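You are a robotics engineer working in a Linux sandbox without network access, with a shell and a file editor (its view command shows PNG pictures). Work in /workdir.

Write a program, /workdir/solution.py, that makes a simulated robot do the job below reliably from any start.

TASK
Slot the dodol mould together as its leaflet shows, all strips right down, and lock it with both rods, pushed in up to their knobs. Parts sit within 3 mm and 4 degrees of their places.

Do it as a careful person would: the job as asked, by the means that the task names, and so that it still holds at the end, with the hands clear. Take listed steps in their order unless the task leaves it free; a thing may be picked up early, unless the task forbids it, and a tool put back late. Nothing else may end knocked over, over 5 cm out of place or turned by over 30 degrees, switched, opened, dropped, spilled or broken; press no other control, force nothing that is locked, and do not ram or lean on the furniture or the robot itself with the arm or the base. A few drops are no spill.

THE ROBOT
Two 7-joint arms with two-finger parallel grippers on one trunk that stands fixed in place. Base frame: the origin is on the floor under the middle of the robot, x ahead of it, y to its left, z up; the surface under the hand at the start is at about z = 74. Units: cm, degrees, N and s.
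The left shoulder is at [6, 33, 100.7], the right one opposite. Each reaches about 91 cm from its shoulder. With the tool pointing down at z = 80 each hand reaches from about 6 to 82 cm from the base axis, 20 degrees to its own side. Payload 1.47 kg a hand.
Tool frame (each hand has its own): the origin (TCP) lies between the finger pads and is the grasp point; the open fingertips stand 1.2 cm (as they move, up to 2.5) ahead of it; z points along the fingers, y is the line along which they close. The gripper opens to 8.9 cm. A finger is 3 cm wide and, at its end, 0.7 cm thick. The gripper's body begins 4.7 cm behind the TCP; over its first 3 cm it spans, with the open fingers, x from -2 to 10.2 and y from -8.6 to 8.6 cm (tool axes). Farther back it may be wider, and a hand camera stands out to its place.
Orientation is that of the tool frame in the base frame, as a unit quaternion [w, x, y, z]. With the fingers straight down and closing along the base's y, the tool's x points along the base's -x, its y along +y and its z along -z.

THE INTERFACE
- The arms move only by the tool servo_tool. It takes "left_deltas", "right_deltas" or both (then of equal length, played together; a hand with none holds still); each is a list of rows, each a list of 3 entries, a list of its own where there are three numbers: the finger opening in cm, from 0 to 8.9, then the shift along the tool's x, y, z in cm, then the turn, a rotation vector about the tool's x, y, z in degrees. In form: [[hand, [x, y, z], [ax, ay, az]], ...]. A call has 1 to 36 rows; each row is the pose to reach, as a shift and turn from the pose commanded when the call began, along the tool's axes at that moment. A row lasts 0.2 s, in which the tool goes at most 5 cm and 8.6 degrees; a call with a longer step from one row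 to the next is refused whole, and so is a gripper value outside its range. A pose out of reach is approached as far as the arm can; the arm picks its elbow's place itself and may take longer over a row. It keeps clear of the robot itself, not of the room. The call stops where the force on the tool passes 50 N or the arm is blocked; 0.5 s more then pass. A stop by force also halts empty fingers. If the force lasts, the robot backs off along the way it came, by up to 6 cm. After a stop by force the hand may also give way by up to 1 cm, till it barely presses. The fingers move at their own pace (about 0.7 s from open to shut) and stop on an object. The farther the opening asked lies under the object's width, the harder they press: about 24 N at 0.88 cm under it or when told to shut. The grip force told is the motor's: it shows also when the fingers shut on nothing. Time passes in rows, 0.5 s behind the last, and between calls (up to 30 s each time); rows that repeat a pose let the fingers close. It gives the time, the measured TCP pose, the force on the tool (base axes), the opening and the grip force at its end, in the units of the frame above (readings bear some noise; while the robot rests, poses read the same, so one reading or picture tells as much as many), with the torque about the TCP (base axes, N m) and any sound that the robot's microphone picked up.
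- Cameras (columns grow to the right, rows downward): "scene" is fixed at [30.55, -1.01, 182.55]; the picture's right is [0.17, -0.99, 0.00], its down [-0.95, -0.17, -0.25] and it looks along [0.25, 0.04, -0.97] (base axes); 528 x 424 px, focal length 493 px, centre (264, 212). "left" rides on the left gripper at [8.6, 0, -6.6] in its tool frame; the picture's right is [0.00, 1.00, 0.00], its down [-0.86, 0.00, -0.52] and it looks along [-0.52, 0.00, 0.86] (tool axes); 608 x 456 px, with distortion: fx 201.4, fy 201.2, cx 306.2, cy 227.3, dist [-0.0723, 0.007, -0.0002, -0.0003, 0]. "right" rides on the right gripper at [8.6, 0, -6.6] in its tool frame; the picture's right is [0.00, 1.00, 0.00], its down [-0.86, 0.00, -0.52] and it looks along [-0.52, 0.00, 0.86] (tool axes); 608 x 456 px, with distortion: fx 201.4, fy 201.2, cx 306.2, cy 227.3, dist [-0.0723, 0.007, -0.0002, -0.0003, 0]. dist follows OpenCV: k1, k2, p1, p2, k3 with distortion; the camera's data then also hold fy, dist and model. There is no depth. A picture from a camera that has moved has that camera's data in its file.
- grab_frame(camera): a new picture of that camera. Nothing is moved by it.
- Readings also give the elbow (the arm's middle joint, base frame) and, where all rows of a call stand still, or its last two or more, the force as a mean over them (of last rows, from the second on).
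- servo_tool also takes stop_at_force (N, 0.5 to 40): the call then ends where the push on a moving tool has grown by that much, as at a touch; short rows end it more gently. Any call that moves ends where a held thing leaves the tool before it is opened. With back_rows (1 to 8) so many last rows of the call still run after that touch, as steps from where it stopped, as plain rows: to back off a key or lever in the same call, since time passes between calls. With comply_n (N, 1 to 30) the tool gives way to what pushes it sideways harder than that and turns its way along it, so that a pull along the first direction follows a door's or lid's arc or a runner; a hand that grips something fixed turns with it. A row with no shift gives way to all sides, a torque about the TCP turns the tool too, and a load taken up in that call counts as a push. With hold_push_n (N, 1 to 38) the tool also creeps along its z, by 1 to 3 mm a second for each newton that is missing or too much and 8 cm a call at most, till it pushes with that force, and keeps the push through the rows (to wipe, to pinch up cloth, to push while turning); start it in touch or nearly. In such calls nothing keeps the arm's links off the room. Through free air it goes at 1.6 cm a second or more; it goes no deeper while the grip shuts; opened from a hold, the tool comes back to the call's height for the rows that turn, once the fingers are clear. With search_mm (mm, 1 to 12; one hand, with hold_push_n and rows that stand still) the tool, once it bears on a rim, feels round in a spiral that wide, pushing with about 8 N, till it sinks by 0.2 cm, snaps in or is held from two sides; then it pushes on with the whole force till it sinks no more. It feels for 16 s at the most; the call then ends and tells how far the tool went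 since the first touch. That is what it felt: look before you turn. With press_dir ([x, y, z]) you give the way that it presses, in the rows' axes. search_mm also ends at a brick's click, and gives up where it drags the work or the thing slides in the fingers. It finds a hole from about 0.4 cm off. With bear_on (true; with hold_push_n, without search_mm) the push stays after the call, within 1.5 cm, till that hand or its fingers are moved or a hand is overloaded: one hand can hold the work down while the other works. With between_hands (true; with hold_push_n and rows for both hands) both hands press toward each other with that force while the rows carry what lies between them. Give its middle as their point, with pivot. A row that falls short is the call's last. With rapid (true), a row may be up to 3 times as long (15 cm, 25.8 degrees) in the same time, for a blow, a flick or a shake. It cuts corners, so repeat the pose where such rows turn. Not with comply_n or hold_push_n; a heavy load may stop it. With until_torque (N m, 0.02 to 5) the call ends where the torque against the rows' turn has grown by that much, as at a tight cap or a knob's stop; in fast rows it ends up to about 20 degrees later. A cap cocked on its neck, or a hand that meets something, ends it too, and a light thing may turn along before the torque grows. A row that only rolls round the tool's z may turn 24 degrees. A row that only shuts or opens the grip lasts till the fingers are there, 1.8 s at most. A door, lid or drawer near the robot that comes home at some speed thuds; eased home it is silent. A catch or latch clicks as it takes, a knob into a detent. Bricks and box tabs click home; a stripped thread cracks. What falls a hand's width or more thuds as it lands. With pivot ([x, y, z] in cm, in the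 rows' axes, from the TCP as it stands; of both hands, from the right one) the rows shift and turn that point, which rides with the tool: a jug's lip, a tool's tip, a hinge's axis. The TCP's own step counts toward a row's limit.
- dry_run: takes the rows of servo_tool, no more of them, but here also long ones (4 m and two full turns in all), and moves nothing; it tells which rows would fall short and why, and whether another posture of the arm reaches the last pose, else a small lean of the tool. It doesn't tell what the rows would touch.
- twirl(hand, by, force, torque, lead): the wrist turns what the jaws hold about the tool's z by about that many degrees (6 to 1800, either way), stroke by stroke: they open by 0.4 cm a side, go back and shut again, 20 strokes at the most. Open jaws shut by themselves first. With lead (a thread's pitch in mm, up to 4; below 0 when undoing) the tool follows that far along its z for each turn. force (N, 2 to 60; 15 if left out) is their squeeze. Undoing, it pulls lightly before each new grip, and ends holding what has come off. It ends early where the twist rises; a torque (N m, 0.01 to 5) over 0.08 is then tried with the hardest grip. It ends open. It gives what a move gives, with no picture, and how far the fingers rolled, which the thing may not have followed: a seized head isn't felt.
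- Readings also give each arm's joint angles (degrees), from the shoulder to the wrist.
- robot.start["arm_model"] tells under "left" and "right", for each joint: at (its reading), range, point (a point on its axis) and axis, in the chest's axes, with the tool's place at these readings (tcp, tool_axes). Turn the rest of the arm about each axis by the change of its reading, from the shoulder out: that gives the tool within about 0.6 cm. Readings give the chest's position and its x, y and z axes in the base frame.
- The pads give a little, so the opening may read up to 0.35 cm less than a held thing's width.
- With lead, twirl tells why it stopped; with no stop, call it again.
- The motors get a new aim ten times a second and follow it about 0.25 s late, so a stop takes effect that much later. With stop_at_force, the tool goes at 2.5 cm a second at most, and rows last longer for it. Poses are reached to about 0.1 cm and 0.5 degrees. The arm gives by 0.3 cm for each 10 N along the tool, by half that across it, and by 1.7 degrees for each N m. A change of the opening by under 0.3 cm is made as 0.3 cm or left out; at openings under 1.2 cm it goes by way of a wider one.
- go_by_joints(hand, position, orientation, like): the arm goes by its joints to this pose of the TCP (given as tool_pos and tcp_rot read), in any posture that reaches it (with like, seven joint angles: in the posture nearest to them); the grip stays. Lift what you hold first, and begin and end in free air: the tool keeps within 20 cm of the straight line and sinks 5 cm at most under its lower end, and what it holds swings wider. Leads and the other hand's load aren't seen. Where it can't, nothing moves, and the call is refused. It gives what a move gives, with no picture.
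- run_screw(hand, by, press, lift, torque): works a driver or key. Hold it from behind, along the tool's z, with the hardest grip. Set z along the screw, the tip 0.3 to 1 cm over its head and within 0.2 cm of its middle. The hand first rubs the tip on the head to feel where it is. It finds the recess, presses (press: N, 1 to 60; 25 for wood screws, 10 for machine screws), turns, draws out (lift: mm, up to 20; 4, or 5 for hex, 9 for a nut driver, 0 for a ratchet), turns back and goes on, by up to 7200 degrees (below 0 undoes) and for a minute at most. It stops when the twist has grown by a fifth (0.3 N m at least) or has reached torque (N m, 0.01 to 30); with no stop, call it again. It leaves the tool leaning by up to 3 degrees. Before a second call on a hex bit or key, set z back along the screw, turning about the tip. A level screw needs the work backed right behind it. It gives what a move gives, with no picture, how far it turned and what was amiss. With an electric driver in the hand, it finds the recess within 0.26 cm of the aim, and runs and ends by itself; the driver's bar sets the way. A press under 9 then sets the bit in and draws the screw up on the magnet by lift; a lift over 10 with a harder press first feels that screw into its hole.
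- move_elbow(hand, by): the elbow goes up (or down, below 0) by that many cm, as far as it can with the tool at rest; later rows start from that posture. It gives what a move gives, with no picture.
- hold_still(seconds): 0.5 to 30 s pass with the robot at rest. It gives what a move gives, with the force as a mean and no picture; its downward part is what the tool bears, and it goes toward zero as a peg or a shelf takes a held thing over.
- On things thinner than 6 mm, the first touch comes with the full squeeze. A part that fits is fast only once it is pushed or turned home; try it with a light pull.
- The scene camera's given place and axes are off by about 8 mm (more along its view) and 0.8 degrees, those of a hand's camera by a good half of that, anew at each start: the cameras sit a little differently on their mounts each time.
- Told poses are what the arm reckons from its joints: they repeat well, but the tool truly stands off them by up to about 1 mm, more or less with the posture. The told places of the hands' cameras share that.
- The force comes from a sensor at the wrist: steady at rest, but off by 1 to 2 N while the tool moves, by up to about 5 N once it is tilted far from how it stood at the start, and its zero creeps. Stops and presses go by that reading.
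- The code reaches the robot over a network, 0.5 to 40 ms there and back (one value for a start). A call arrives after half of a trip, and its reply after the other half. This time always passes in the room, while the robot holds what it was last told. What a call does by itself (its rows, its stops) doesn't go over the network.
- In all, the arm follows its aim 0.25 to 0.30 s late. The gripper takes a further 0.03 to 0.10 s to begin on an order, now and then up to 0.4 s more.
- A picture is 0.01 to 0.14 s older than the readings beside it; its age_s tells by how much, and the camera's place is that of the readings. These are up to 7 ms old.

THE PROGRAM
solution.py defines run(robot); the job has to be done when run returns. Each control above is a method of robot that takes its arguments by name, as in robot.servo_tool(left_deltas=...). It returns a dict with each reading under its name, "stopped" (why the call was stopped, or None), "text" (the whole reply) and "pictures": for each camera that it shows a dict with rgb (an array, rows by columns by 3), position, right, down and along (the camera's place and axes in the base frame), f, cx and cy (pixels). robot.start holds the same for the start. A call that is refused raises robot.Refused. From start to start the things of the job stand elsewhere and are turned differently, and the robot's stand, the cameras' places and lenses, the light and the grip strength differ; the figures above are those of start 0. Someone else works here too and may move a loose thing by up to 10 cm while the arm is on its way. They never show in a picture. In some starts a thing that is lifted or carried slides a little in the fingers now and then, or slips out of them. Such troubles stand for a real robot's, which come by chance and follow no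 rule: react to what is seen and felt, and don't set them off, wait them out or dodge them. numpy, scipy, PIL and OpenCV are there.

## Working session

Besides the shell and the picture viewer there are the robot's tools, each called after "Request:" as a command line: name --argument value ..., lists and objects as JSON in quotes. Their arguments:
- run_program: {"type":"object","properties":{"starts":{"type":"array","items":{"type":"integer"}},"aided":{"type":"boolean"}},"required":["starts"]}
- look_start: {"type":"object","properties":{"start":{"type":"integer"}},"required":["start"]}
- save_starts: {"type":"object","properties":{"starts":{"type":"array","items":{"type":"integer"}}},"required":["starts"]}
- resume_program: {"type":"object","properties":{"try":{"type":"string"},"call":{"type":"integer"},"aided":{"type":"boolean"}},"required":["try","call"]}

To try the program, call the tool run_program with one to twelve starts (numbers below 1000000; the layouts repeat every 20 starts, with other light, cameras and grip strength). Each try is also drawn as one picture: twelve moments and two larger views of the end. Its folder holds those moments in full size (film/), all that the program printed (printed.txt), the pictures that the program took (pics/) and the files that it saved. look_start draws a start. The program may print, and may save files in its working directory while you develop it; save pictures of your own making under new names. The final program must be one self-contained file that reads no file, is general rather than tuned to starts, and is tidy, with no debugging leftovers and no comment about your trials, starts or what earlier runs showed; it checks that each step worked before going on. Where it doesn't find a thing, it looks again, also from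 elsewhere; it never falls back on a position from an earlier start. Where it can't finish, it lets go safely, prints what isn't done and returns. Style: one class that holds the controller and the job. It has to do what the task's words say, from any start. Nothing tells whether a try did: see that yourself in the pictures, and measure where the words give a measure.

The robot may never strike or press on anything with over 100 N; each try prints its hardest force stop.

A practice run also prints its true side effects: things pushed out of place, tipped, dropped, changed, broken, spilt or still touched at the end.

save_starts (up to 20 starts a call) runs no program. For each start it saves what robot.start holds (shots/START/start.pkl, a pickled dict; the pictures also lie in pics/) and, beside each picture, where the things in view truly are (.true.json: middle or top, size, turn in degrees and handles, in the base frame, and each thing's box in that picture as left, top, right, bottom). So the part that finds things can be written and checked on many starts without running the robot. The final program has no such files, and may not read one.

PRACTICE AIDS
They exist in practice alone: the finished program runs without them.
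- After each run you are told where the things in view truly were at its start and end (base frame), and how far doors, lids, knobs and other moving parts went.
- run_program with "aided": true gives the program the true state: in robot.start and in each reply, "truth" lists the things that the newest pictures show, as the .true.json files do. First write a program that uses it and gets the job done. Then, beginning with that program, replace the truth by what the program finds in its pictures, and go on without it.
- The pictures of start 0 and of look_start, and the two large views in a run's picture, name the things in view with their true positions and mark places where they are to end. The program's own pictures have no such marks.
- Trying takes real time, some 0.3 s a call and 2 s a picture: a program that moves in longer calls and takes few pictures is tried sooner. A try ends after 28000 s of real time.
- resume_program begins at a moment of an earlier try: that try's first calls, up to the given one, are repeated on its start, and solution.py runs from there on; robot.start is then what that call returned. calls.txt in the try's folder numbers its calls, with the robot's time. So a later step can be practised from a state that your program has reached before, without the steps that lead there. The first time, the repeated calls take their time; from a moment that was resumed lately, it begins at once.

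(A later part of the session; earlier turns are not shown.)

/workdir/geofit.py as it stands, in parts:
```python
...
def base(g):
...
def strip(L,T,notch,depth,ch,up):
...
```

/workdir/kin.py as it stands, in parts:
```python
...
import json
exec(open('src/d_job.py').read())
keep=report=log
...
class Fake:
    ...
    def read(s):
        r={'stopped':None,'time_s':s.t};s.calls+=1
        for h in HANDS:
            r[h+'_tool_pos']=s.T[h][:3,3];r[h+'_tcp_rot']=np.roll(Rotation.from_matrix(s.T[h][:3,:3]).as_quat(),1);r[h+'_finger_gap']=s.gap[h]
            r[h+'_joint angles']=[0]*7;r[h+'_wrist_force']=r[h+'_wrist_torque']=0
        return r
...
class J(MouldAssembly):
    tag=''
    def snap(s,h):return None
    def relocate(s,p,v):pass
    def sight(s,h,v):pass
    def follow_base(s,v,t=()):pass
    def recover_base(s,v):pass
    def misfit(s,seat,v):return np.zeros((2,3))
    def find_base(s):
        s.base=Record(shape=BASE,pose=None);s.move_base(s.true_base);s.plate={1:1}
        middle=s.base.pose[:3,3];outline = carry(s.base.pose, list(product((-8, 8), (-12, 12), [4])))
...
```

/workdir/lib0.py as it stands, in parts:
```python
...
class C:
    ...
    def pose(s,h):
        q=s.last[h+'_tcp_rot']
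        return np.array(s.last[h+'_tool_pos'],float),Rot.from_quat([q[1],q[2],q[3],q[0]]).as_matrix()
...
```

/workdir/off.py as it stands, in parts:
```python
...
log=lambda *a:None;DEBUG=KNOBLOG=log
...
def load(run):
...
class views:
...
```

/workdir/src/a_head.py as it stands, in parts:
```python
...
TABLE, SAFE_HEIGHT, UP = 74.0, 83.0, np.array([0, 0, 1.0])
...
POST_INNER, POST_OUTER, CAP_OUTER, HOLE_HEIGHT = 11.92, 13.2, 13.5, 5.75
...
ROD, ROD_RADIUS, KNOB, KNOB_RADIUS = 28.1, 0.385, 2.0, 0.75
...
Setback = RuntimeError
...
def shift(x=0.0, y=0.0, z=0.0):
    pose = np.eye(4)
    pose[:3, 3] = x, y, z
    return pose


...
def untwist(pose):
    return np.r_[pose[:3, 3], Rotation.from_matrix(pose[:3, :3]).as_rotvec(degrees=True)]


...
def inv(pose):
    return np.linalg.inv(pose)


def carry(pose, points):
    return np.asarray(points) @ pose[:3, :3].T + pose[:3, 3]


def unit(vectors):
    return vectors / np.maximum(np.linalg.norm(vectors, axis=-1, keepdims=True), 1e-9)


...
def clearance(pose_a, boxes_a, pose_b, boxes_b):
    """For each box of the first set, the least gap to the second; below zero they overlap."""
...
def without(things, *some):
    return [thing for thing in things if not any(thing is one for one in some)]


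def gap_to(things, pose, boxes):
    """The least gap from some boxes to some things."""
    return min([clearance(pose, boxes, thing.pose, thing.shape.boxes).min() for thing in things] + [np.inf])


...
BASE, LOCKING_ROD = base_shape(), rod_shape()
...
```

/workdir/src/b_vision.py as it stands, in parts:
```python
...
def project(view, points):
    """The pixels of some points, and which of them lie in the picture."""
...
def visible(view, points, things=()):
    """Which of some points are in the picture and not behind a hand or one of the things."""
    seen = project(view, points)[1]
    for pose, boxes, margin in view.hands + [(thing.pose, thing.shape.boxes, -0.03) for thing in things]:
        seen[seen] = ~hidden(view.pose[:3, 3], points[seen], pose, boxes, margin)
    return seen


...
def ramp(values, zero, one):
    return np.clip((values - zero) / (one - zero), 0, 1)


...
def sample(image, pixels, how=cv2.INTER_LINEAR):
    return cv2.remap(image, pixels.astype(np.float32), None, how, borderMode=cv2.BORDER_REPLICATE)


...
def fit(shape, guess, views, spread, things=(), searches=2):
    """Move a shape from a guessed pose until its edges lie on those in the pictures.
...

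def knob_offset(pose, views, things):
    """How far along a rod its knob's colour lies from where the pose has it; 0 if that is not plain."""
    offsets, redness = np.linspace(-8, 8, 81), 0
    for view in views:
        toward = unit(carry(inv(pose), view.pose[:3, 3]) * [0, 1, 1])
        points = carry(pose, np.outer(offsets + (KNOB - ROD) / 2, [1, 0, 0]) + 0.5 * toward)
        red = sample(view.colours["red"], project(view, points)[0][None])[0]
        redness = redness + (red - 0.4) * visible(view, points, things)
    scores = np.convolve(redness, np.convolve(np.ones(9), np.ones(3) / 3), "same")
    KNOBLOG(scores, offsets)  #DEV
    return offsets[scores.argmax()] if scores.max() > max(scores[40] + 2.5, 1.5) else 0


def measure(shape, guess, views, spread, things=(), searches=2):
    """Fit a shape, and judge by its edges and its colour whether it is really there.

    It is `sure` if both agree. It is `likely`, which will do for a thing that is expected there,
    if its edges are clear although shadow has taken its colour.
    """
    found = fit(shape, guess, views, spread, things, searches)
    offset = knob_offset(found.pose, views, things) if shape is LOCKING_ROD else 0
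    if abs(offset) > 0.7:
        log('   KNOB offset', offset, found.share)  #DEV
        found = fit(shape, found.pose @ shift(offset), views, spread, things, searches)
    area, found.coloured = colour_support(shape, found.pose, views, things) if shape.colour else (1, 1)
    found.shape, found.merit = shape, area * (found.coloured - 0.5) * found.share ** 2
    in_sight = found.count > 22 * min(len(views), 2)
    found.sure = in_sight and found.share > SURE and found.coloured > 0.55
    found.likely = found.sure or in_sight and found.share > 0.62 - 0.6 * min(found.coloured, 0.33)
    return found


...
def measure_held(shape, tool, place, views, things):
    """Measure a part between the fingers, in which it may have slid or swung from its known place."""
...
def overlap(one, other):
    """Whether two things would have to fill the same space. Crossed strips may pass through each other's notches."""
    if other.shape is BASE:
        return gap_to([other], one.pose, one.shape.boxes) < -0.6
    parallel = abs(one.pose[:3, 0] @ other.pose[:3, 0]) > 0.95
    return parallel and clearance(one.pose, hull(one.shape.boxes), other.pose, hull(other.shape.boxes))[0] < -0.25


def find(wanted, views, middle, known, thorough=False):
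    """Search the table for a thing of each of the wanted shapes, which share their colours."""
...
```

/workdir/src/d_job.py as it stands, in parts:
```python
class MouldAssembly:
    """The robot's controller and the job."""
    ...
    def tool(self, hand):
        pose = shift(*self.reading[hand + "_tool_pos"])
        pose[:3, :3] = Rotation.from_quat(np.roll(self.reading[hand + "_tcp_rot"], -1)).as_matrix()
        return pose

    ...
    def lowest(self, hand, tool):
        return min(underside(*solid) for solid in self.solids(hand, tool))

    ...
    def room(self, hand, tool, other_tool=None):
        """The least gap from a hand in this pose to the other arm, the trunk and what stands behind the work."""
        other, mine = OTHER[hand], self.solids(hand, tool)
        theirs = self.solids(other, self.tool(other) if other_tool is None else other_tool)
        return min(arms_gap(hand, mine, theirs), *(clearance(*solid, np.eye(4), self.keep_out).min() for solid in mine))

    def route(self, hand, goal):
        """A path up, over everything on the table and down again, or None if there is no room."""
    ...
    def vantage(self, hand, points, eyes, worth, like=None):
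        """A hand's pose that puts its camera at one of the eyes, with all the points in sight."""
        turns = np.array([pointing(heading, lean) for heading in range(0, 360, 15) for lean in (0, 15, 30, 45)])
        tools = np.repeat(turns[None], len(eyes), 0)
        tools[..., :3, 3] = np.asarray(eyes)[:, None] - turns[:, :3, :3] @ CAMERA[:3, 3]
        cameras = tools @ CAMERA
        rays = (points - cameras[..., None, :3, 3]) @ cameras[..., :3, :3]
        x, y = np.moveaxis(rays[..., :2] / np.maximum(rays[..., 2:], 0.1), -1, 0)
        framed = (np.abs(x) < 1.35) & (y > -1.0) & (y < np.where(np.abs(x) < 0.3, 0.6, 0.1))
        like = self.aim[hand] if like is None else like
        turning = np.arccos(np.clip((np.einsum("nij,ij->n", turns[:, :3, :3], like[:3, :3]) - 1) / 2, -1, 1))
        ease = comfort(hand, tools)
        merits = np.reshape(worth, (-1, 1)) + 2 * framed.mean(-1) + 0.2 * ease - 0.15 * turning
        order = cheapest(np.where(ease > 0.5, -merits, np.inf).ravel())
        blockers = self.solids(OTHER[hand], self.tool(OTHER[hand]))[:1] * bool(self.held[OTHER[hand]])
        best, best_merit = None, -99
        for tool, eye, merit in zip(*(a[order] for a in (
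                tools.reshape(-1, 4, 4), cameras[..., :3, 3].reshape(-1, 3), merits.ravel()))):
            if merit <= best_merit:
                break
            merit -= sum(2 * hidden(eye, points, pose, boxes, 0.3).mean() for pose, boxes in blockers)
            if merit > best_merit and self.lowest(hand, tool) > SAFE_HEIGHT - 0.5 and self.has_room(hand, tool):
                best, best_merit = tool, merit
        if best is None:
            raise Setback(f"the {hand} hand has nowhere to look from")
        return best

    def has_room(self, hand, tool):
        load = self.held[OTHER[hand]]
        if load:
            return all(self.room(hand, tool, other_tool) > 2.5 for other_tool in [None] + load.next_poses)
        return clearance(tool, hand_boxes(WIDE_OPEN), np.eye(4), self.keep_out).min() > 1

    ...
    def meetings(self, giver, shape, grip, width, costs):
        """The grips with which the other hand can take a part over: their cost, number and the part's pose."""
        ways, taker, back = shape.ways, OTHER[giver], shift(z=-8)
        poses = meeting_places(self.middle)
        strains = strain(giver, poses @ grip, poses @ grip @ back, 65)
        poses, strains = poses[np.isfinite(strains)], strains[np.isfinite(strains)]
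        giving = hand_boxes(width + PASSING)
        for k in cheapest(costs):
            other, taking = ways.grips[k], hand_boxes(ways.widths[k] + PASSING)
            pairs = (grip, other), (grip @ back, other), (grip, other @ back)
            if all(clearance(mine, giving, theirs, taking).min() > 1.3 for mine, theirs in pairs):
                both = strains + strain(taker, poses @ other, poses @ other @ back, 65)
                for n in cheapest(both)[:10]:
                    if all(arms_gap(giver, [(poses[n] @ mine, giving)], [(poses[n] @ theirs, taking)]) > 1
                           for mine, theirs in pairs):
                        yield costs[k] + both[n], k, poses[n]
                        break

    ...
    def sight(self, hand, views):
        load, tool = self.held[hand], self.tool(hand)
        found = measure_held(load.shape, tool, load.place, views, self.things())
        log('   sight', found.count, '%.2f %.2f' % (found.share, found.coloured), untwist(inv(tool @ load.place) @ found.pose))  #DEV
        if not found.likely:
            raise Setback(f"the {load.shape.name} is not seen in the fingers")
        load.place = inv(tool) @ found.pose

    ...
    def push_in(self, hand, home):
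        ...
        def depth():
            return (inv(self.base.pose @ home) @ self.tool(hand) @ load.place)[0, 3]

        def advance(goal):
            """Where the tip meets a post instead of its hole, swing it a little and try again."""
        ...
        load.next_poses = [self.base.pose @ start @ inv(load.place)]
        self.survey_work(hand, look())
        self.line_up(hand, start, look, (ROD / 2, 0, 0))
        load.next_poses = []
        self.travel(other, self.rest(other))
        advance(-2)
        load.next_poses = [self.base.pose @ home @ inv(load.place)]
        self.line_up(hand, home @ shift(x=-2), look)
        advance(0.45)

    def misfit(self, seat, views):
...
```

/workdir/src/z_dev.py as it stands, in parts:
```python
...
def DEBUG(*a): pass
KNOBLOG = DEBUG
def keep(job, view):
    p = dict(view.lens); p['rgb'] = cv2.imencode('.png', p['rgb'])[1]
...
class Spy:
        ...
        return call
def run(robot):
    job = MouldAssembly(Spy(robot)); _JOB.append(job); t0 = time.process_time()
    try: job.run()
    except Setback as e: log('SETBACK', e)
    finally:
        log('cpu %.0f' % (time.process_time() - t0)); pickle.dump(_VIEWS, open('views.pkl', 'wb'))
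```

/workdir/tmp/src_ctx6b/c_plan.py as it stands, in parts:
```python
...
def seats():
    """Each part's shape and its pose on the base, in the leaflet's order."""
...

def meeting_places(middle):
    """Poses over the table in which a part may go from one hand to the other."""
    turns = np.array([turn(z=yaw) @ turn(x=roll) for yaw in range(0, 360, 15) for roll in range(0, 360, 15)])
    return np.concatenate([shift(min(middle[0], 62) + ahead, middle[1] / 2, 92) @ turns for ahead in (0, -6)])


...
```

```bash
cd /workdir && python3 - <<'E'
def sub(f,a,b,n=1):
    s=open(f).read(); assert s.count(a)==n,(f,a,s.count(a)); open(f,'w').write(s.replace(a,b))
f='src/b_vision.py'
s=open(f).read()
a=s.index('def knob_offset('); b=s.index('def measure(shape')
s=s[:a]+'''def knob_scores(pose, views, things, offsets):
    """How much the pictures speak for or against the red knob, at some offsets from its place on a rod."""
    redness = 0
    for view in views:
        toward = unit(carry(inv(pose), view.pose[:3, 3]) * [0, 1, 1])
        points = carry(pose, np.outer(offsets + (KNOB - ROD) / 2, [1, 0, 0]) + 0.5 * toward)
        red = sample(view.colours["red"], project(view, points)[0][None])[0]
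        redness = redness + (red - 0.4) * visible(view, points, things)
    return ramp(np.abs(offsets[:, None] - offsets), 1.2, 0.6) @ redness


def fit_rod(shape, guess, views, spread, things, searches):
    """Fit a rod. The edges at the two ends of its knob look alike, so the knob's colour has the last word."""
    offsets = np.linspace(-8, 8, 81)
    for _ in range(2):
        found = fit(shape, guess, views, spread, things, searches)
        scores = knob_scores(found.pose, views, things, offsets)
        in_place, offset = np.interp(0, offsets, scores), offsets[scores.argmax()]
        if abs(offset) < 0.7 or scores.max() < max(in_place + 2.5, 1.5):
            break
        if found.share > 0.45: log('   KNOB offset', offset, in_place, found.share)  #DEV
        guess = found.pose @ shift(offset)
    found.share *= in_place > -2.5
    return found


'''+s[b:]
open(f,'w').write(s)
sub(f,'''    found = fit(shape, guess, views, spread, things, searches)
    offset = knob_offset(found.pose, views, things) if shape is LOCKING_ROD else 0
    if abs(offset) > 0.7:
        log('   KNOB offset', offset, found.share)  #DEV
        found = fit(shape, found.pose @ shift(offset), views, spread, things, searches)
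''','''    found = (fit_rod if shape is LOCKING_ROD else fit)(shape, guess, views, spread, things, searches)
''')
sub('src/z_dev.py','\nKNOBLOG = DEBUG','')
f='src/d_job.py'
sub(f,'''        advance(0.45)
''','''        for beyond in np.arange(0.45, 3, 0.45):
            advance(beyond)
            if depth() < beyond - 0.2:
                return
        raise Setback("the rod's knob did not meet its post")
''')
sub(f,'''            if merit > best_merit and self.lowest(hand, tool) > SAFE_HEIGHT - 0.5 and self.has_room(hand, tool):''','''            if merit > best_merit and self.lowest(hand, tool) > SAFE_HEIGHT - 0.5 and self.has_room(hand, tool):''')
sub(f,'''            return all(self.room(hand, tool, other_tool) > 2.5 for other_tool in [None] + load.next_poses)
''','''            gaps = (self.room(hand, tool, other_tool) for other_tool in [None] + load.next_poses)
            return all(gap > 2.5 for gap in gaps) and bool(self.route(hand, tool))
''')
sub(f,'''        merits = np.reshape(worth, (-1, 1)) + 2 * framed.mean(-1)''','''        whim = np.random.default_rng(self.failures).normal(size=len(eyes)) * 0.07 * np.clip(self.failures - 1, 0, 3)
        merits = (worth + whim)[:, None] + 2 * framed.mean(-1)''')
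sub(f,'''"""A hand's pose that puts its camera at one of the eyes, with all the points in sight."""''','''"""A hand's pose that puts its camera at one of the eyes, with all the points in sight.

        After repeated setbacks the choice varies.
        """''')
sub(f,'''poses = meeting_places(self.middle)''','''poses = meeting_places(self.middle, (0, 5, -5)[self.failures // 2 % 3])''')
f='src/c_plan.py'
sub(f,'def meeting_places(middle):','def meeting_places(middle, aside):')
sub(f,'middle[1] / 2, 92)','middle[1] / 2 + aside, 92)')
E
./build.sh; cat > t34.py <<'E'
from off import *
import off
off.log=print
V=views('030_start70')
for idx,h in (((122,123,124),'left'),((126,127,128),'right'),((135,136,137),'right')):
    vs=[V[k] for k in idx];tool=vs[-1].hands[0][0];P=vs[-1].held[0].pose;t0=time.time()
    f=measure_held(LOCKING_ROD,tool,inv(tool)@P,vs,vs[-1].things);print(idx,f.likely,f.share,untwist(inv(P)@f.pose),time.time()-t0)
for idx in ((141,142),(163,164,165,166)):
    vs=[V[k] for k in idx];th=V[165].things
    t=[t for t in th if t.shape is LOCKING_ROD][0]
    f=measure(LOCKING_ROD,t.pose,vs,[0.5, 0.1, 0.1, 0.01, 0.3, 0.3],without(th,t));print(idx,f.likely,f.share,untwist(inv(t.pose)@f.pose))
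S=[]
for run in sorted(glob.glob('runs/01[89]*')+glob.glob('runs/02[245]*')+glob.glob('runs/030*')):
    V=views(run[5:]);i=next(k for k in range(8,40) if len(V.L[k]['things'])>1);th=V[i].things;vs=[V[k] for k in range(i-8,i)]
    for t in th:
        if t.shape is LOCKING_ROD: o=np.linspace(-8,8,81);s=knob_scores(t.pose,vs,without(th,t),o);S.append((s[40],o[s.argmax()]))
print(len(S),np.percentile(S,[0,5,50,100],axis=0).T)
E
python3 t34.py | cut -c1-120 | uniq | tail -30;  python3 kin.py 1087 1154 1009 3
```

```text
1817 solution.py
(122, 123, 124) True 0.6523508388849352 [  0.12  -0.02  -2.17   0.09 -24.65  -0.36] 0.8012597560882568
   KNOB offset -2.5999999999999996 -7.866666843493778 0.6638889455429371
   KNOB offset -3.3999999999999995 -9.600000321865082 0.5981769623553086
   KNOB offset -2.1999999999999993 -6.797791908184685 0.7005650533506584
   KNOB offset 2.4000000000000004 -2.400000035762786 0.7132878543661241
   KNOB offset -2.1999999999999993 -6.530781358480452 0.6965223325089087
(126, 127, 128) True 0.7545343019011499 [-2.15 -0.01 -0.63  0.    2.51  0.25] 1.4648399353027344
   KNOB offset -2.3999999999999995 -3.6000000536441803 0.6938229000124491
   KNOB offset -3.0 -3.6000000536441803 0.6558040584712629
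   KNOB offset -2.0 -3.2690442204475394 0.7035428916345747
   KNOB offset 1.6000000000000014 -2.465691477060319 0.6821540321777462
   KNOB offset -1.5999999999999996 -3.3343936502933493 0.4835929007257765
(135, 136, 137) True 0.7730813916842844 [-1.84  0.04 -0.05 -0.    0.82 -0.02] 1.2555043697357178
   KNOB offset -2.0 -6.1978810230890895 0.6495998575262791
(141, 142) True 0.778940088210296 [-1.98  0.12 -0.15  0.   -0.05  0.21]
   KNOB offset -2.0 -11.2256892422835 0.6349902463352034
(163, 164, 165, 166) True 0.7485586784780902 [-2.01  0.15 -0.08  0.   -0.1   0.46]
77 [[ 8.74 12.42 14.37 23.15]
 [-0.2  -0.2   0.    0.6 ]]
1087 [59. -7.] -1 cpu22 t1028 calls419 n12 gap5.3 L(0,15) L(-0,0) L(0,15) L(0,0) R(0,0) R(0,0) R(0,0) R(0,0) R(0,0) L(4,0)>R(-14,12)[0,12] L(4,0)>R(-14,12)[0,12][('long wall', array([68., 28., 76.,  0.,  0., 95.]))]
     ["s9 Setback: the rod's knob did not meet its post", 's9 Setback: no rod was found', 's9 Not in place: rod, rod'] []
1154 [58. -8.] -3 cpu22 t1118 calls447 n12 gap6.0 L(0,15) L(-0,0)>R(-7,0)[30,60] L(0,15) L(0,0) R(0,0) R(0,0) R(0,0) R(0,0) R(0,0) L(4,0)>R(-14,12)[0,12] L(4,0)>R(-14,12)[0,12][('long wall', array([  53.,   39.,   74.,    1., -127., -127.]))]
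     ["s9 Setback: the rod's knob did not meet its post", 's9 Setback: no rod was found', 's9 Not in place: rod, rod'] []
1009 [48. -1.] -8 cpu23 t1141 calls451 n12 gap5.0 L(0,0) L(0,0)>R(5,15)[30,61] L(0,0) L(0,0) R(0,0) R(-0,15) R(0,0) R(0,0) R(0,0) L(4,0)>R(-14,12)[0,12] L(4,0)>R(-14,12)[0,12][('long wall', array([52., 57., 74., 75., 59., 59.])), ('short wall', array([ 32., -40.,  76.,   0.,   0., 108.]))]
     ["s9 Setback: the rod's knob did not meet its post", 's9 Setback: no rod was found', 's9 Not in place: rod, rod'] ['s9 R19', 's9 R20']
3 [57. -7.] -6 cpu18 t1081 calls431 n12 gap4.1 L(0,15) L(0,0) L(0,15) L(0,0) R(0,0) R(-0,0) R(0,0) R(0,0) R(0,0) L(4,0)>R(-14,12)[0,12] L(4,0)>R(-14,12)[0,12][]
     ["s9 Setback: the rod's knob did not meet its post", 's9 Setback: no rod was found', 's9 Not in place: rod, rod'] []
```

```bash
cd /workdir && python3 - <<'E'
def sub(f,a,b,n=1):
    s=open(f).read(); assert s.count(a)==n,(f,a,s.count(a)); open(f,'w').write(s.replace(a,b))
sub('kin.py','''    def snap(s,h):return None
''','''    def snap(s,h):return None
    def feel(s,hand,goal,force):
        r=super().feel(hand,goal,force)
        if force==5.5:
            d=(inv(s.base.pose)@s.tool(hand)@s.held[hand].place)[1,3]-(ROD/2-KNOB-POST_OUTER)
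            if d>0: s.robot.T[hand]=shift(*-d*s.base.pose[:3,1])@s.robot.T[hand];s.reading=s.robot.read();s.aim[hand]=s.tool(hand)
        return r
''')
sub('src/z_dev.py','''def run(robot):
    job = MouldAssembly(Spy(robot))''','''TEST_PRESS = 1
class Dev(MouldAssembly):
    short = 2; fake = 2
    def feel(s, hand, goal, force):
        if TEST_PRESS and force == 5.5 and s.short and (inv(s.base.pose) @ goal @ s.held[hand].place)[1, 3] > ROD / 2 - KNOB - POST_OUTER:
            s.short -= 1; goal = shift(*-1.2 * s.base.pose[:3, 1]) @ goal; log('SHORTENED')
        return super().feel(hand, goal, force)
    def misfit(s, seat, views):
        off = super().misfit(seat, views)
        if TEST_PRESS and seat is s.seats[7] and off is not None and s.fake and len(views) == 2:
            s.fake -= 1; off = off + [[0, 0, 0], [0, 0, 0.3]]; log('FAKED')
        return off
def run(robot):
    job = Dev(Spy(robot))''')
E
./build.sh; (python3 kin.py 1087 1154 1009 3 > tmp/k.txt &); tail -4 runs/030_start70/calls.txt | cut -c1-100
```

```text
1829 solution.py
514 1011.1 s servo_tool
515 1015.3 s servo_tool
516 1016.4 s servo_tool
517 1020.6 s servo_tool
```

Request:
resume_program --try "030_start70" --call 517 --aided true

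```text
start 70: the program ran to its end; ended at 1546 s after 223 calls; force stops 0; side effects: none; picture: runs/031_start70/film.png
truly, at the start (base frame, cm): mould base middle [67.2, 3.2, 77.5], turned -86.0 degrees; long divider middle [63.3, 44.2, 76.9], turned 3.0 degrees; long mould wall middle [57.7, 47.7, 74.5], turned 3.0 degrees; long mould wall middle [63.7, 35.2, 76.9], turned 3.0 degrees; long divider middle [63.9, 31.2, 76.9], turned 3.0 degrees; short divider middle [62.0, -17.7, 76.9], turned -3.0 degrees; short mould wall middle [61.8, -22.3, 76.9], turned -3.0 degrees; short divider middle [61.6, -26.9, 76.9], turned -3.0 degrees; short mould wall middle [61.4, -31.5, 76.9], turned -3.0 degrees; short divider middle [61.1, -36.1, 76.9], turned -3.0 degrees; locking rod middle [64.1, 26.9, 75.6], turned -177.0 degrees; locking rod middle [64.3, 23.2, 75.6], turned -177.0 degrees; mould strip board middle [61.6, -26.9, 75.1], turned -93.0 degrees; mould rod board middle [63.8, 33.7, 75.1], turned -87.0 degrees
truly, at the end (base frame, cm): mould base middle [67.2, 3.2, 77.5], turned -86.0 degrees; long divider middle [69.5, 3.4, 77.5], turned -86.0 degrees; long mould wall middle [60.3, 2.8, 77.5], turned 94.0 degrees; long mould wall middle [74.2, 3.7, 77.5], turned 94.0 degrees; long divider middle [65.0, 3.1, 77.5], turned -86.0 degrees; short divider middle [67.2, 3.3, 77.5], turned 4.0 degrees; short mould wall middle [67.8, -6.0, 77.5], turned 4.0 degrees; short divider middle [67.0, 7.7, 77.5], turned -176.0 degrees; short mould wall middle [66.7, 12.5, 77.5], turned -176.0 degrees; short divider middle [67.6, -1.2, 77.5], turned 4.0 degrees; locking rod middle [74.4, 0.5, 79.6], turned -86.0 degrees; locking rod middle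 [60.3, 1.6, 79.6], turned -86.0 degrees; mould rod board middle [63.8, 33.6, 75.1], turned -87.0 degrees; mould strip board middle [61.6, -26.9, 75.1], turned -93.0 degrees; stirrer pan middle [83.0, -56.5, 77.6], turned -90.0 degrees; blue syrup pan middle [84.0, 63.0, 77.7], turned 0.0 degrees
Setback: no long wall was found
Setback: no long wall was found
Setback: no long wall was found
Setback: no long wall was found
Setback: no long wall was found
Setback: no long wall was found
Setback: no long wall was found
Setback: a long wall is not where it was
Setback: no long wall was found
Setback: no long wall was found
Not in place: long wall, long wall, long divider, long divider, short wall, short wall, short divider, short divider, short divider, rod, rod
```

```bash
cd /workdir && cat tmp/k.txt; d=$(ls -d runs/031*); grep -v 'view \|  base \| pic \|astray' $d/log.txt | cut -c1-140 | tr -s ' ' | tail -70
```

```text
1087 [59. -7.] -1 cpu17 t581 calls242 n12 gap5.3 L(0,15) L(-0,0) L(0,15) L(0,0) R(0,0) R(0,0) R(0,0) R(0,0) R(0,0) L(4,0)>R(-14,12)[0,12] L(4,0)>R(-14,12)[0,12]
     [] []
1154 [58. -8.] -3 cpu15 t594 calls252 n12 gap6.0 L(0,15) L(-0,0)>R(-7,0)[30,60] L(0,15) L(0,0) R(0,0) R(0,0) R(0,0) R(0,0) R(0,0) L(4,0)>R(-14,12)[0,12] L(4,0)>R(-14,12)[0,12]
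     [] []
1009 [48. -1.] -8 cpu19 t606 calls260 n12 gap5.0 L(0,0) L(0,0)>R(5,15)[30,61] L(0,0) L(0,0) R(0,0) R(-0,15) R(0,0) R(0,0) R(0,0) L(4,0)>R(-14,12)[0,12] L(4,0)>R(-14,12)[0,12]
     [] []
3 [57. -7.] -6 cpu14 t556 calls238 n12 gap4.1 L(0,15) L(0,0) L(0,15) L(0,0) R(0,0) R(-0,0) R(0,0) R(0,0) R(0,0) L(4,0)>R(-14,12)[0,12] L(4,0)>R(-14,12)[0,12]
     [] []
1335.9 survey long divider [69.42 3.28 77.5 ] yaw 93.7 tilt 0 share 0.00 
1335.9 survey long divider [64.92 2.99 77.5 ] yaw 93.7 tilt 0 share 0.00 
1335.9 survey short wall [66.58 12.38 77.5 ] yaw 3.7 tilt 0 share 0.00 
1335.9 survey short wall [67.77 -6.12 77.5 ] yaw 3.7 tilt 0 share 0.00 
1335.9 survey short divider [66.88 7.63 77.5 ] yaw 3.7 tilt 0 share 0.00 
1335.9 survey short divider [67.17 3.13 77.5 ] yaw 3.7 tilt 0 share 0.00 
1335.9 survey short divider [67.46 -1.37 77.5 ] yaw 3.7 tilt 0 share 0.00 
1335.9 survey rod [60.24 1.54 79.75] yaw 93.7 tilt 0 share 0.00 
1335.9 SETBACK no long wall was found
1376.3 misfit 435 0.35 0.19 [ 0. -0.05 0.2 0. -0.01 -0.13]
1376.3 KNOB offset -2.1999999999999993 -15.911074280738829 0.6444506485402548
1376.3 misfit 417 0.77 0.98 [-2. 0.06 -0.14 -2. 0.12 -0.05]
1376.3 survey base [67.16 3.11 74. ] yaw 3.7 tilt 0 share 0.00 
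1376.3 survey long wall [60.16 2.66 77.5 ] yaw 93.7 tilt 0 share 0.00 
1376.3 survey long divider [69.41 3.25 77.5 ] yaw 93.7 tilt 0 share 0.00 
1376.3 survey long divider [64.91 2.96 77.5 ] yaw 93.7 tilt 0 share 0.00 
1376.3 survey short wall [66.57 12.36 77.5 ] yaw 3.7 tilt 0 share 0.00 
1376.3 survey short wall [67.76 -6.14 77.5 ] yaw 3.7 tilt 0 share 0.00 
1376.3 survey short divider [66.88 7.61 77.5 ] yaw 3.7 tilt 0 share 0.00 
1376.3 survey short divider [67.16 3.11 77.5 ] yaw 3.7 tilt 0 share 0.00 BAD [-0.04 -0.19 0. ] tilt 0
1376.3 survey short divider [67.45 -1.39 77.5 ] yaw 3.7 tilt 0 share 0.00 BAD [-0.15 -0.19 0. ] tilt 0
1376.3 survey rod [60.23 1.51 79.75] yaw 93.7 tilt 0 share 0.00 
1376.3 SETBACK no long wall was found
1421.1 misfit 388 0.37 0.46 [ 0.06 -0.01 0.29 0.06 0.04 0.25]
1421.1 KNOB offset -2.0 -12.569494982560471 0.6447049919053731
1421.1 misfit 345 0.73 0.99 [-2. 0.08 -0.1 -2. 0.15 -0.08]
1421.1 survey base [67.19 3.1 74. ] yaw 3.6 tilt 0 share 0.00 
1421.1 survey long wall [60.18 2.66 77.5 ] yaw 93.6 tilt 0 share 0.00 
1421.1 survey long divider [69.44 3.25 77.5 ] yaw 93.6 tilt 0 share 0.00 
1421.1 survey long divider [64.94 2.96 77.5 ] yaw 93.6 tilt 0 share 0.00 
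1421.1 survey short wall [66.6 12.36 77.5 ] yaw 3.6 tilt 0 share 0.00 
1421.1 survey short wall [67.78 -6.15 77.5 ] yaw 3.6 tilt 0 share 0.00 
1421.1 survey short divider [66.9 7.6 77.5] yaw 3.6 tilt 0 share 0.00 
1421.1 survey short divider [67.19 3.1 77.5 ] yaw 3.6 tilt 0 share 0.00 BAD [-0.01 -0.2 0. ] tilt 0
1421.1 survey short divider [67.47 -1.4 77.5 ] yaw 3.6 tilt 0 share 0.00 BAD [-0.13 -0.2 0. ] tilt 0
1421.1 survey rod [60.26 1.51 79.75] yaw 93.6 tilt 0 share 0.00 
1421.1 survey long wall [74.17 3.6 77.81] yaw 93.7 tilt 178 share 0.44 BAD [-0.03 -0.1 0.31] tilt 0
1421.1 PICK long wall [74.17 3.6 77.81] left [ 7.24 0. -2.25 18.82 0. -179.01] 1.6
1434.6 relocate long wall 42 0.56 0.02 [-0.06 -0.11 0.03 -1.49 -0.18 0.02]
1434.6 SETBACK a long wall is not where it was
1475.8 misfit 398 0.36 0.15 [-0. -0.02 0.13 -0. 0. 0.02]
1475.8 KNOB offset -2.1999999999999993 -12.450000246365864 0.6864728954826165
1475.8 misfit 359 0.79 0.99 [-2.01 0.08 -0.07 -2.01 0.07 0.06]
1475.8 survey base [67.18 3.13 74. ] yaw 3.7 tilt 0 share 0.00 
1475.8 survey long wall [60.17 2.67 77.5 ] yaw 93.7 tilt 0 share 0.00 
1475.8 survey long divider [69.43 3.27 77.5 ] yaw 93.7 tilt 0 share 0.00 
1475.8 survey long divider [64.93 2.98 77.5 ] yaw 93.7 tilt 0 share 0.00 
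1475.8 survey short wall [66.58 12.38 77.5 ] yaw 3.7 tilt 0 share 0.00 
1475.8 survey short wall [67.77 -6.12 77.5 ] yaw 3.7 tilt 0 share 0.00 
1475.8 survey short divider [66.89 7.63 77.5 ] yaw 3.7 tilt 0 share 0.00 
1475.8 survey short divider [67.18 3.13 77.5 ] yaw 3.7 tilt 0 share 0.00 BAD [-0.02 -0.17 0. ] tilt 0
1475.8 survey short divider [67.47 -1.37 77.5 ] yaw 3.7 tilt 0 share 0.00 BAD [-0.13 -0.17 0. ] tilt 0
1475.8 survey rod [60.25 1.53 79.75] yaw 93.7 tilt 0 share 0.00 
1475.8 SETBACK no long wall was found
1527.5 misfit 464 0.38 0.39 [ 0.06 -0.04 0.23 0.06 -0.02 0.11]
1527.5 KNOB offset -2.0 -12.665275136629738 0.6750223942625335
1527.5 misfit 391 0.72 0.99 [-2.01 0.05 -0.08 -2.01 0.11 -0.12]
1527.5 survey base [67.18 3.12 74. ] yaw 3.6 tilt 0 share 0.00 
1527.5 survey long wall [60.18 2.68 77.5 ] yaw 93.6 tilt 0 share 0.00 
1527.5 survey long divider [69.43 3.27 77.5 ] yaw 93.6 tilt 0 share 0.00 
1527.5 survey long divider [64.93 2.98 77.5 ] yaw 93.6 tilt 0 share 0.00 
1527.5 survey short wall [66.59 12.37 77.5 ] yaw 3.6 tilt 0 share 0.00 
1527.5 survey short wall [67.77 -6.13 77.5 ] yaw 3.6 tilt 0 share 0.00 
1527.5 survey short divider [66.9 7.62 77.5 ] yaw 3.6 tilt 0 share 0.00 
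1527.5 survey short divider [67.18 3.12 77.5 ] yaw 3.6 tilt 0 share 0.00 BAD [-0.02 -0.18 0. ] tilt 0
1527.5 survey short divider [67.47 -1.38 77.5 ] yaw 3.6 tilt 0 share 0.00 BAD [-0.13 -0.18 0. ] tilt 0
1527.5 survey rod [60.25 1.53 79.75] yaw 93.6 tilt 0 share 0.00 
1527.5 SETBACK no long wall was found
1545.7 RESULT ['long wall', 'long wall', 'long divider', 'long divider', 'short wall', 'short wall', 'short divider', 'short divider', 'shor
1545.7 cpu 108
```

```bash
cd /workdir && python3 - <<'E'
def sub(f,a,b,n=1):
    s=open(f).read(); assert s.count(a)==n,(f,a,s.count(a)); open(f,'w').write(s.replace(a,b))
sub('src/b_vision.py','''    """Whether two things would have to fill the same space. Crossed strips may pass through each other's notches."""
    if other.shape is BASE:
        return gap_to([other], one.pose, one.shape.boxes) < -0.6
''','''    """Whether two things would have to fill the same space.

    Crossed strips may pass through each other's notches, and a rod may pass through the base's posts.
    """
    if other.shape is BASE:
        solid = BASE.boxes[:1] if one.shape is LOCKING_ROD else BASE.boxes
        return clearance(one.pose, one.shape.boxes, other.pose, solid).min() < -0.6
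''')
sub('src/z_dev.py','''    short = 2; fake = 2
''','''    short = 2; fake = 2
    def find_base(s):
        super().find_base()
        for seat in s.seats[:PREDONE]: seat.pose = s.base.pose @ seat.seat; seat.done = seat is not s.seats[7]
''')
sub('src/z_dev.py','TEST_PRESS = 1','TEST_PRESS = 1; PREDONE = 9')
E
./build.sh
```

```text
1836 solution.py
```

Request:
resume_program --try "030_start70" --call 517 --aided true

```text
start 70: the program ran to its end; ended at 1632 s after 287 calls; force stops 0; side effects: none; picture: runs/032_start70/film.png
truly, at the start (base frame, cm): mould base middle [67.2, 3.2, 77.5], turned -86.0 degrees; long divider middle [63.3, 44.2, 76.9], turned 3.0 degrees; long mould wall middle [57.7, 47.7, 74.5], turned 3.0 degrees; long mould wall middle [63.7, 35.2, 76.9], turned 3.0 degrees; long divider middle [63.9, 31.2, 76.9], turned 3.0 degrees; short divider middle [62.0, -17.7, 76.9], turned -3.0 degrees; short mould wall middle [61.8, -22.3, 76.9], turned -3.0 degrees; short divider middle [61.6, -26.9, 76.9], turned -3.0 degrees; short mould wall middle [61.4, -31.5, 76.9], turned -3.0 degrees; short divider middle [61.1, -36.1, 76.9], turned -3.0 degrees; locking rod middle [64.1, 26.9, 75.6], turned -177.0 degrees; locking rod middle [64.3, 23.2, 75.6], turned -177.0 degrees; mould strip board middle [61.6, -26.9, 75.1], turned -93.0 degrees; mould rod board middle [63.8, 33.7, 75.1], turned -87.0 degrees
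truly, at the end (base frame, cm): mould base middle [57.4, 35.3, 79.2], turned 120.0 degrees; long divider middle [55.4, 34.2, 79.0], turned 120.0 degrees; long mould wall middle [63.3, 38.9, 80.0], turned -60.0 degrees; long mould wall middle [51.3, 31.9, 78.5], turned -60.0 degrees; long divider middle [59.3, 36.5, 79.5], turned 120.0 degrees; short divider middle [57.3, 35.4, 79.2], turned -150.0 degrees; short mould wall middle [52.8, 43.4, 78.6], turned -150.0 degrees; short divider middle [59.5, 31.5, 79.5], turned 30.0 degrees; short mould wall middle [61.9, 27.4, 79.8], turned 30.0 degrees; short divider middle [55.1, 39.3, 78.9], turned -150.0 degrees; locking rod middle [44.7, 43.0, 79.8], turned 115.0 degrees; locking rod middle [62.4, 40.0, 82.0], turned 120.0 degrees; mould strip board middle [60.1, -34.6, 75.1], turned -84.0 degrees; mould rod board middle [67.1, 41.9, 75.1], turned -91.0 degrees; stirrer pan middle [83.0, -56.5, 77.6], turned -90.0 degrees; blue syrup pan middle [84.1, 63.5, 77.7], turned -1.0 degrees
Setback: the fingers did not close on the rod
Setback: the fingers did not close on the rod
Setback: a rod slipped out of the fingers
Setback: a rod slipped out of the fingers
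Setback: the base was not found
Setback: the base was not found
Setback: the base was not found
Setback: the base was not found
Setback: the base was not found
Setback: the base was not found
Not in place: rod, rod
```

```bash
cd /workdir && d=$(ls -d runs/032*); grep -v 'view \|  base \| pic \|survey .* divider\|survey .* wall' $d/log.txt | cut -c1-150 | tr -s ' ' | tail -60
```

```text
1212.0 KNOB offset -2.0 -12.406056364377335 0.6711795289417056
1212.0 misfit 334 0.74 0.99 [-2.03 0.14 0.01 -2.03 0.08 -0.01]
1212.0 survey base [67.19 3.1 74. ] yaw 3.7 tilt 0 share 0.00 
1212.0 survey rod [60.26 1.5 79.75] yaw 93.7 tilt 0 share 0.00 
1212.0 survey rod [74.29 0.37 79.75] yaw 93.5 tilt 0 share 0.75 
1212.0 PICK rod [74.29 0.37 79.75] left [ -3.5 0.77 2.11 160. 0. 0. ] 1.6
1225.0 astray left [-0. -0.19 -0.02 0.09 0.05 0.44] None [-0.1, 0.4, -0.4] 8.88
1225.0 relocate rod 68 0.85 1.00 [ 0.42 -0.05 -0.01 0. -0.04 -0.04]
1230.8 relocate rod 108 0.85 1.00 [ 0.03 0.01 0.02 -0. -0.01 0.02]
1230.8 grip miss [ 0.06 0.01 -0.73 0.07 0.19 0.38] False [74. -2.77 81.18]
1233.2 shut 1.0 [-2.6, 0.5, -0.3] [-0.12, 0.01, 0.09]
1234.4 SETBACK the fingers did not close on the rod
1241.8 astray left [-0.12 0. 0.19 0. -0.11 -0. ] None [0.0, 0.6, -0.6] 2.4
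1250.8 astray left [ 0.2 -0. -0.15 -0.21 0.06 -0.14] None [-0.2, 0.4, -0.4] 8.88
1276.7 KNOB offset -2.1999999999999993 -12.893625239531197 0.6901760203965793
1276.7 misfit 386 0.77 0.99 [-2.01 0.01 -0.05 -2.01 0.3 0. ]
1276.7 survey base [67.19 3.12 74. ] yaw 3.7 tilt 0 share 0.00 
1276.7 survey rod [60.26 1.51 79.75] yaw 93.7 tilt 0 share 0.00 
1276.7 survey rod [74.24 0.42 79.73] yaw 94.3 tilt 0 share 0.77 
1276.7 PICK rod [74.24 0.42 79.73] left [ 10. 0.77 2.11 160. 0. 0. ] 1.6
1289.3 relocate rod 58 0.84 1.00 [ 0.15 -0. 0. 0. 0. 0.02]
1295.1 relocate rod 85 0.84 1.00 [-0.01 -0. 0.01 -0. -0.02 0. ]
1295.1 grip miss [ 0. 0.03 -0.73 0.16 -0.33 0.13] False [72.93 10.48 81.19]
1297.3 shut 0.76 [-1.2, 0.3, 1.2] [-0.06, -0.01, -0.08]
1299.2 astray left [ 5.45 -0.01 -0.11 -0. 0.54 -0.39] stopped in row 7 (left hand): the force on the tool changed by as much as was asked; the c
1300.3 astray left [ 0.1 -0.15 0.47 0.1 -0.3 1.27] None [-2.3, 1.3, -8.1] 0.8
1300.3 lifted 0.8 [-2.3, 1.3, -8.1] [0.17, 0.07, -0.52]
1300.3 HANDOVER left [62. 6.61 92. 0. 0. 30. ] [-13.85 0. 1.4 180. 0. 0. ]
1303.8 astray left [ 0.03 -0.12 0.24 0.57 1.38 -4.66] stopped in row 14 (left hand): the held thing left the tool; the commanded pose is now the
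1303.8 SETBACK a rod slipped out of the fingers
1343.2 misfit 278 0.30 0.25 [-2.35 0.19 0.07 -2.36 -0.01 -0.66]
1343.2 survey base [64.23 7.81 74. ] yaw -31.9 tilt 0 share 0.00 BAD [-2.97 4.61 0. ] tilt 0
1343.2 survey rod [57.67 10.54 79.75] yaw 58.1 tilt 0 share 0.00 
1343.2 survey rod [67.58 1.68 79.63] yaw 63.8 tilt 0 share 0.67 
1343.2 PICK rod [67.58 1.68 79.63] left [ 3.5 0. 2.25 180. 0. 0. ] 1.6
1356.1 relocate rod 73 0.78 1.00 [ 0.08 0.08 -0.03 -0. -0.1 -0.15]
1362.1 astray left [-0.02 0.05 -0.57 -0.13 -0.19 -0.08] stopped in row 20 (left hand): the force on the tool changed by as much as was asked; the 
1362.1 relocate rod 118 0.73 1.00 [ 0.01 -0.03 0.01 0. -0.1 -0.05]
1362.1 grip miss [ 0.02 -0.01 -0.14 0.13 0.29 0.13] True [69.14 4.89 81.72]
1364.3 shut 0.8 [0.5, -0.2, -0.6] [-0.04, -0.04, 0.06]
1373.9 astray left [ 0.39 -0.04 -0.02 -0.08 0.35 0.19] None [1.4, 6.1, 2.2] 0.8
1378.7 astray left [0.31 0.01 0.02 0.05 0.57 0.28] None [2.7, 8.4, 1.5] 0.8
1383.3 astray left [ 0.42 -0.19 0.05 0.12 -0.2 0.13] None [3.4, 5.4, 0.0] 0.8
1384.4 astray left [ 0.34 -0.32 0.05 -0.19 -0.12 0.13] None [1.3, 5.8, 0.1] 0.8
1385.5 astray left [-0.19 -0.21 0.25 -0.26 -0.02 -0.35] None [0.9, 2.7, -7.3] 0.8
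1385.5 lifted 0.8 [0.9, 2.7, -7.3] [0.06, -0.14, -0.28]
1385.5 HANDOVER left [56. 6.61 92. 0. 0. 30. ] [-14.34 0. 1.35 179.01 -0. 18.82]
1386.4 astray left [-14.35 21.75 9.75 -0.76 0.1 -33.85] None [0.8, 3.0, -7.3] 0.8
1386.4 UNWIND left [45.4, 70.0, -3.3, 27.3, 3.3, 82.0, 107.7]
1391.2 astray left [-0.18 0.14 0.28 -0.69 0.18 -0.19] None [-1.7, 0.1, -6.4] 0.8
1393.3 astray left [ 0.16 0.04 -0.08 0.02 0.26 0. ] stopped in row 9 (left hand): the held thing left the tool; the commanded pose is now the 
1393.3 SETBACK a rod slipped out of the fingers
1432.3 SETBACK the base was not found
1473.4 SETBACK the base was not found
1504.7 SETBACK the base was not found
1540.0 SETBACK the base was not found
1580.0 SETBACK the base was not found
1621.2 SETBACK the base was not found
1632.1 RESULT ['rod', 'rod']
1632.1 cpu 40
```

```bash
cd /workdir; python3 - <<'E'
import glob,re,numpy as np
L=[];M=[];SL=[]
for f in sorted(glob.glob('runs/0[123]*/log.txt')):
    if not 17<=int(f[5:8])<=30: continue
    part=None;inj=False;tg=0;fresh=False
    for l in open(f):
        t=float(l.split()[0]) if l.strip() else 0
        if 'PICK' in l: part=' '.join(l.split()[2:4]).split('[')[0].strip();inj=False
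        if 'INJECT' in l: inj=True
        if ' shut ' in l: tg=t
        if 'slipped' in l and not inj: SL.append((round(t-tg,1),part))
        m=re.search(r'lifted \S+ \[(.*?)\]',l)
        if m: L.append(np.array(m.group(1).split(','),float))
        if 'lowered' in l or 'advanced' in l: fresh=True
        m=re.search(r'misfit .*\[(.*)\]',l)
        if m and fresh:
            v=np.array(m.group(1).split(),float);M.append((part=='rod',-v[0] if part=='rod' else max(v[2],v[5])));fresh=False
L=np.array(L);M=np.array(M);np.set_printoptions(precision=2,suppress=True)
print(len(L),'lift z',np.percentile(L[:,2],[0,1,50,99,100]),'norm',np.percentile(np.linalg.norm(L,axis=1),[50,99,100]))
for r in (0,1): a=M[M[:,0]==r,1];print('rod' if r else 'strip',len(a),np.percentile(a,[0,5,50,95,99,100]))
print(sorted(SL))
E
```

```text
516 lift z [-1.4 -1.3 -0.4  0.6  1.5] norm [0.63 1.61 3.09]
strip 381 [-0.03 -0.01  0.02  0.05  0.23  0.73]
rod 83 [-0.25 -0.11 -0.03  0.06  0.24  0.54]
[(1.1, 'long wall'), (1.2, 'long divider'), (1.2, 'short divider'), (1.3, 'short divider'), (1.5, 'short wall'), (2.4, 'long wall'), (2.7, 'short wall'), (2.8, 'short wall'), (2.9, 'short wall'), (3.3, 'long divider'), (3.4, 'long divider'), (7.7, 'short wall'), (11.6, 'long wall')]
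```

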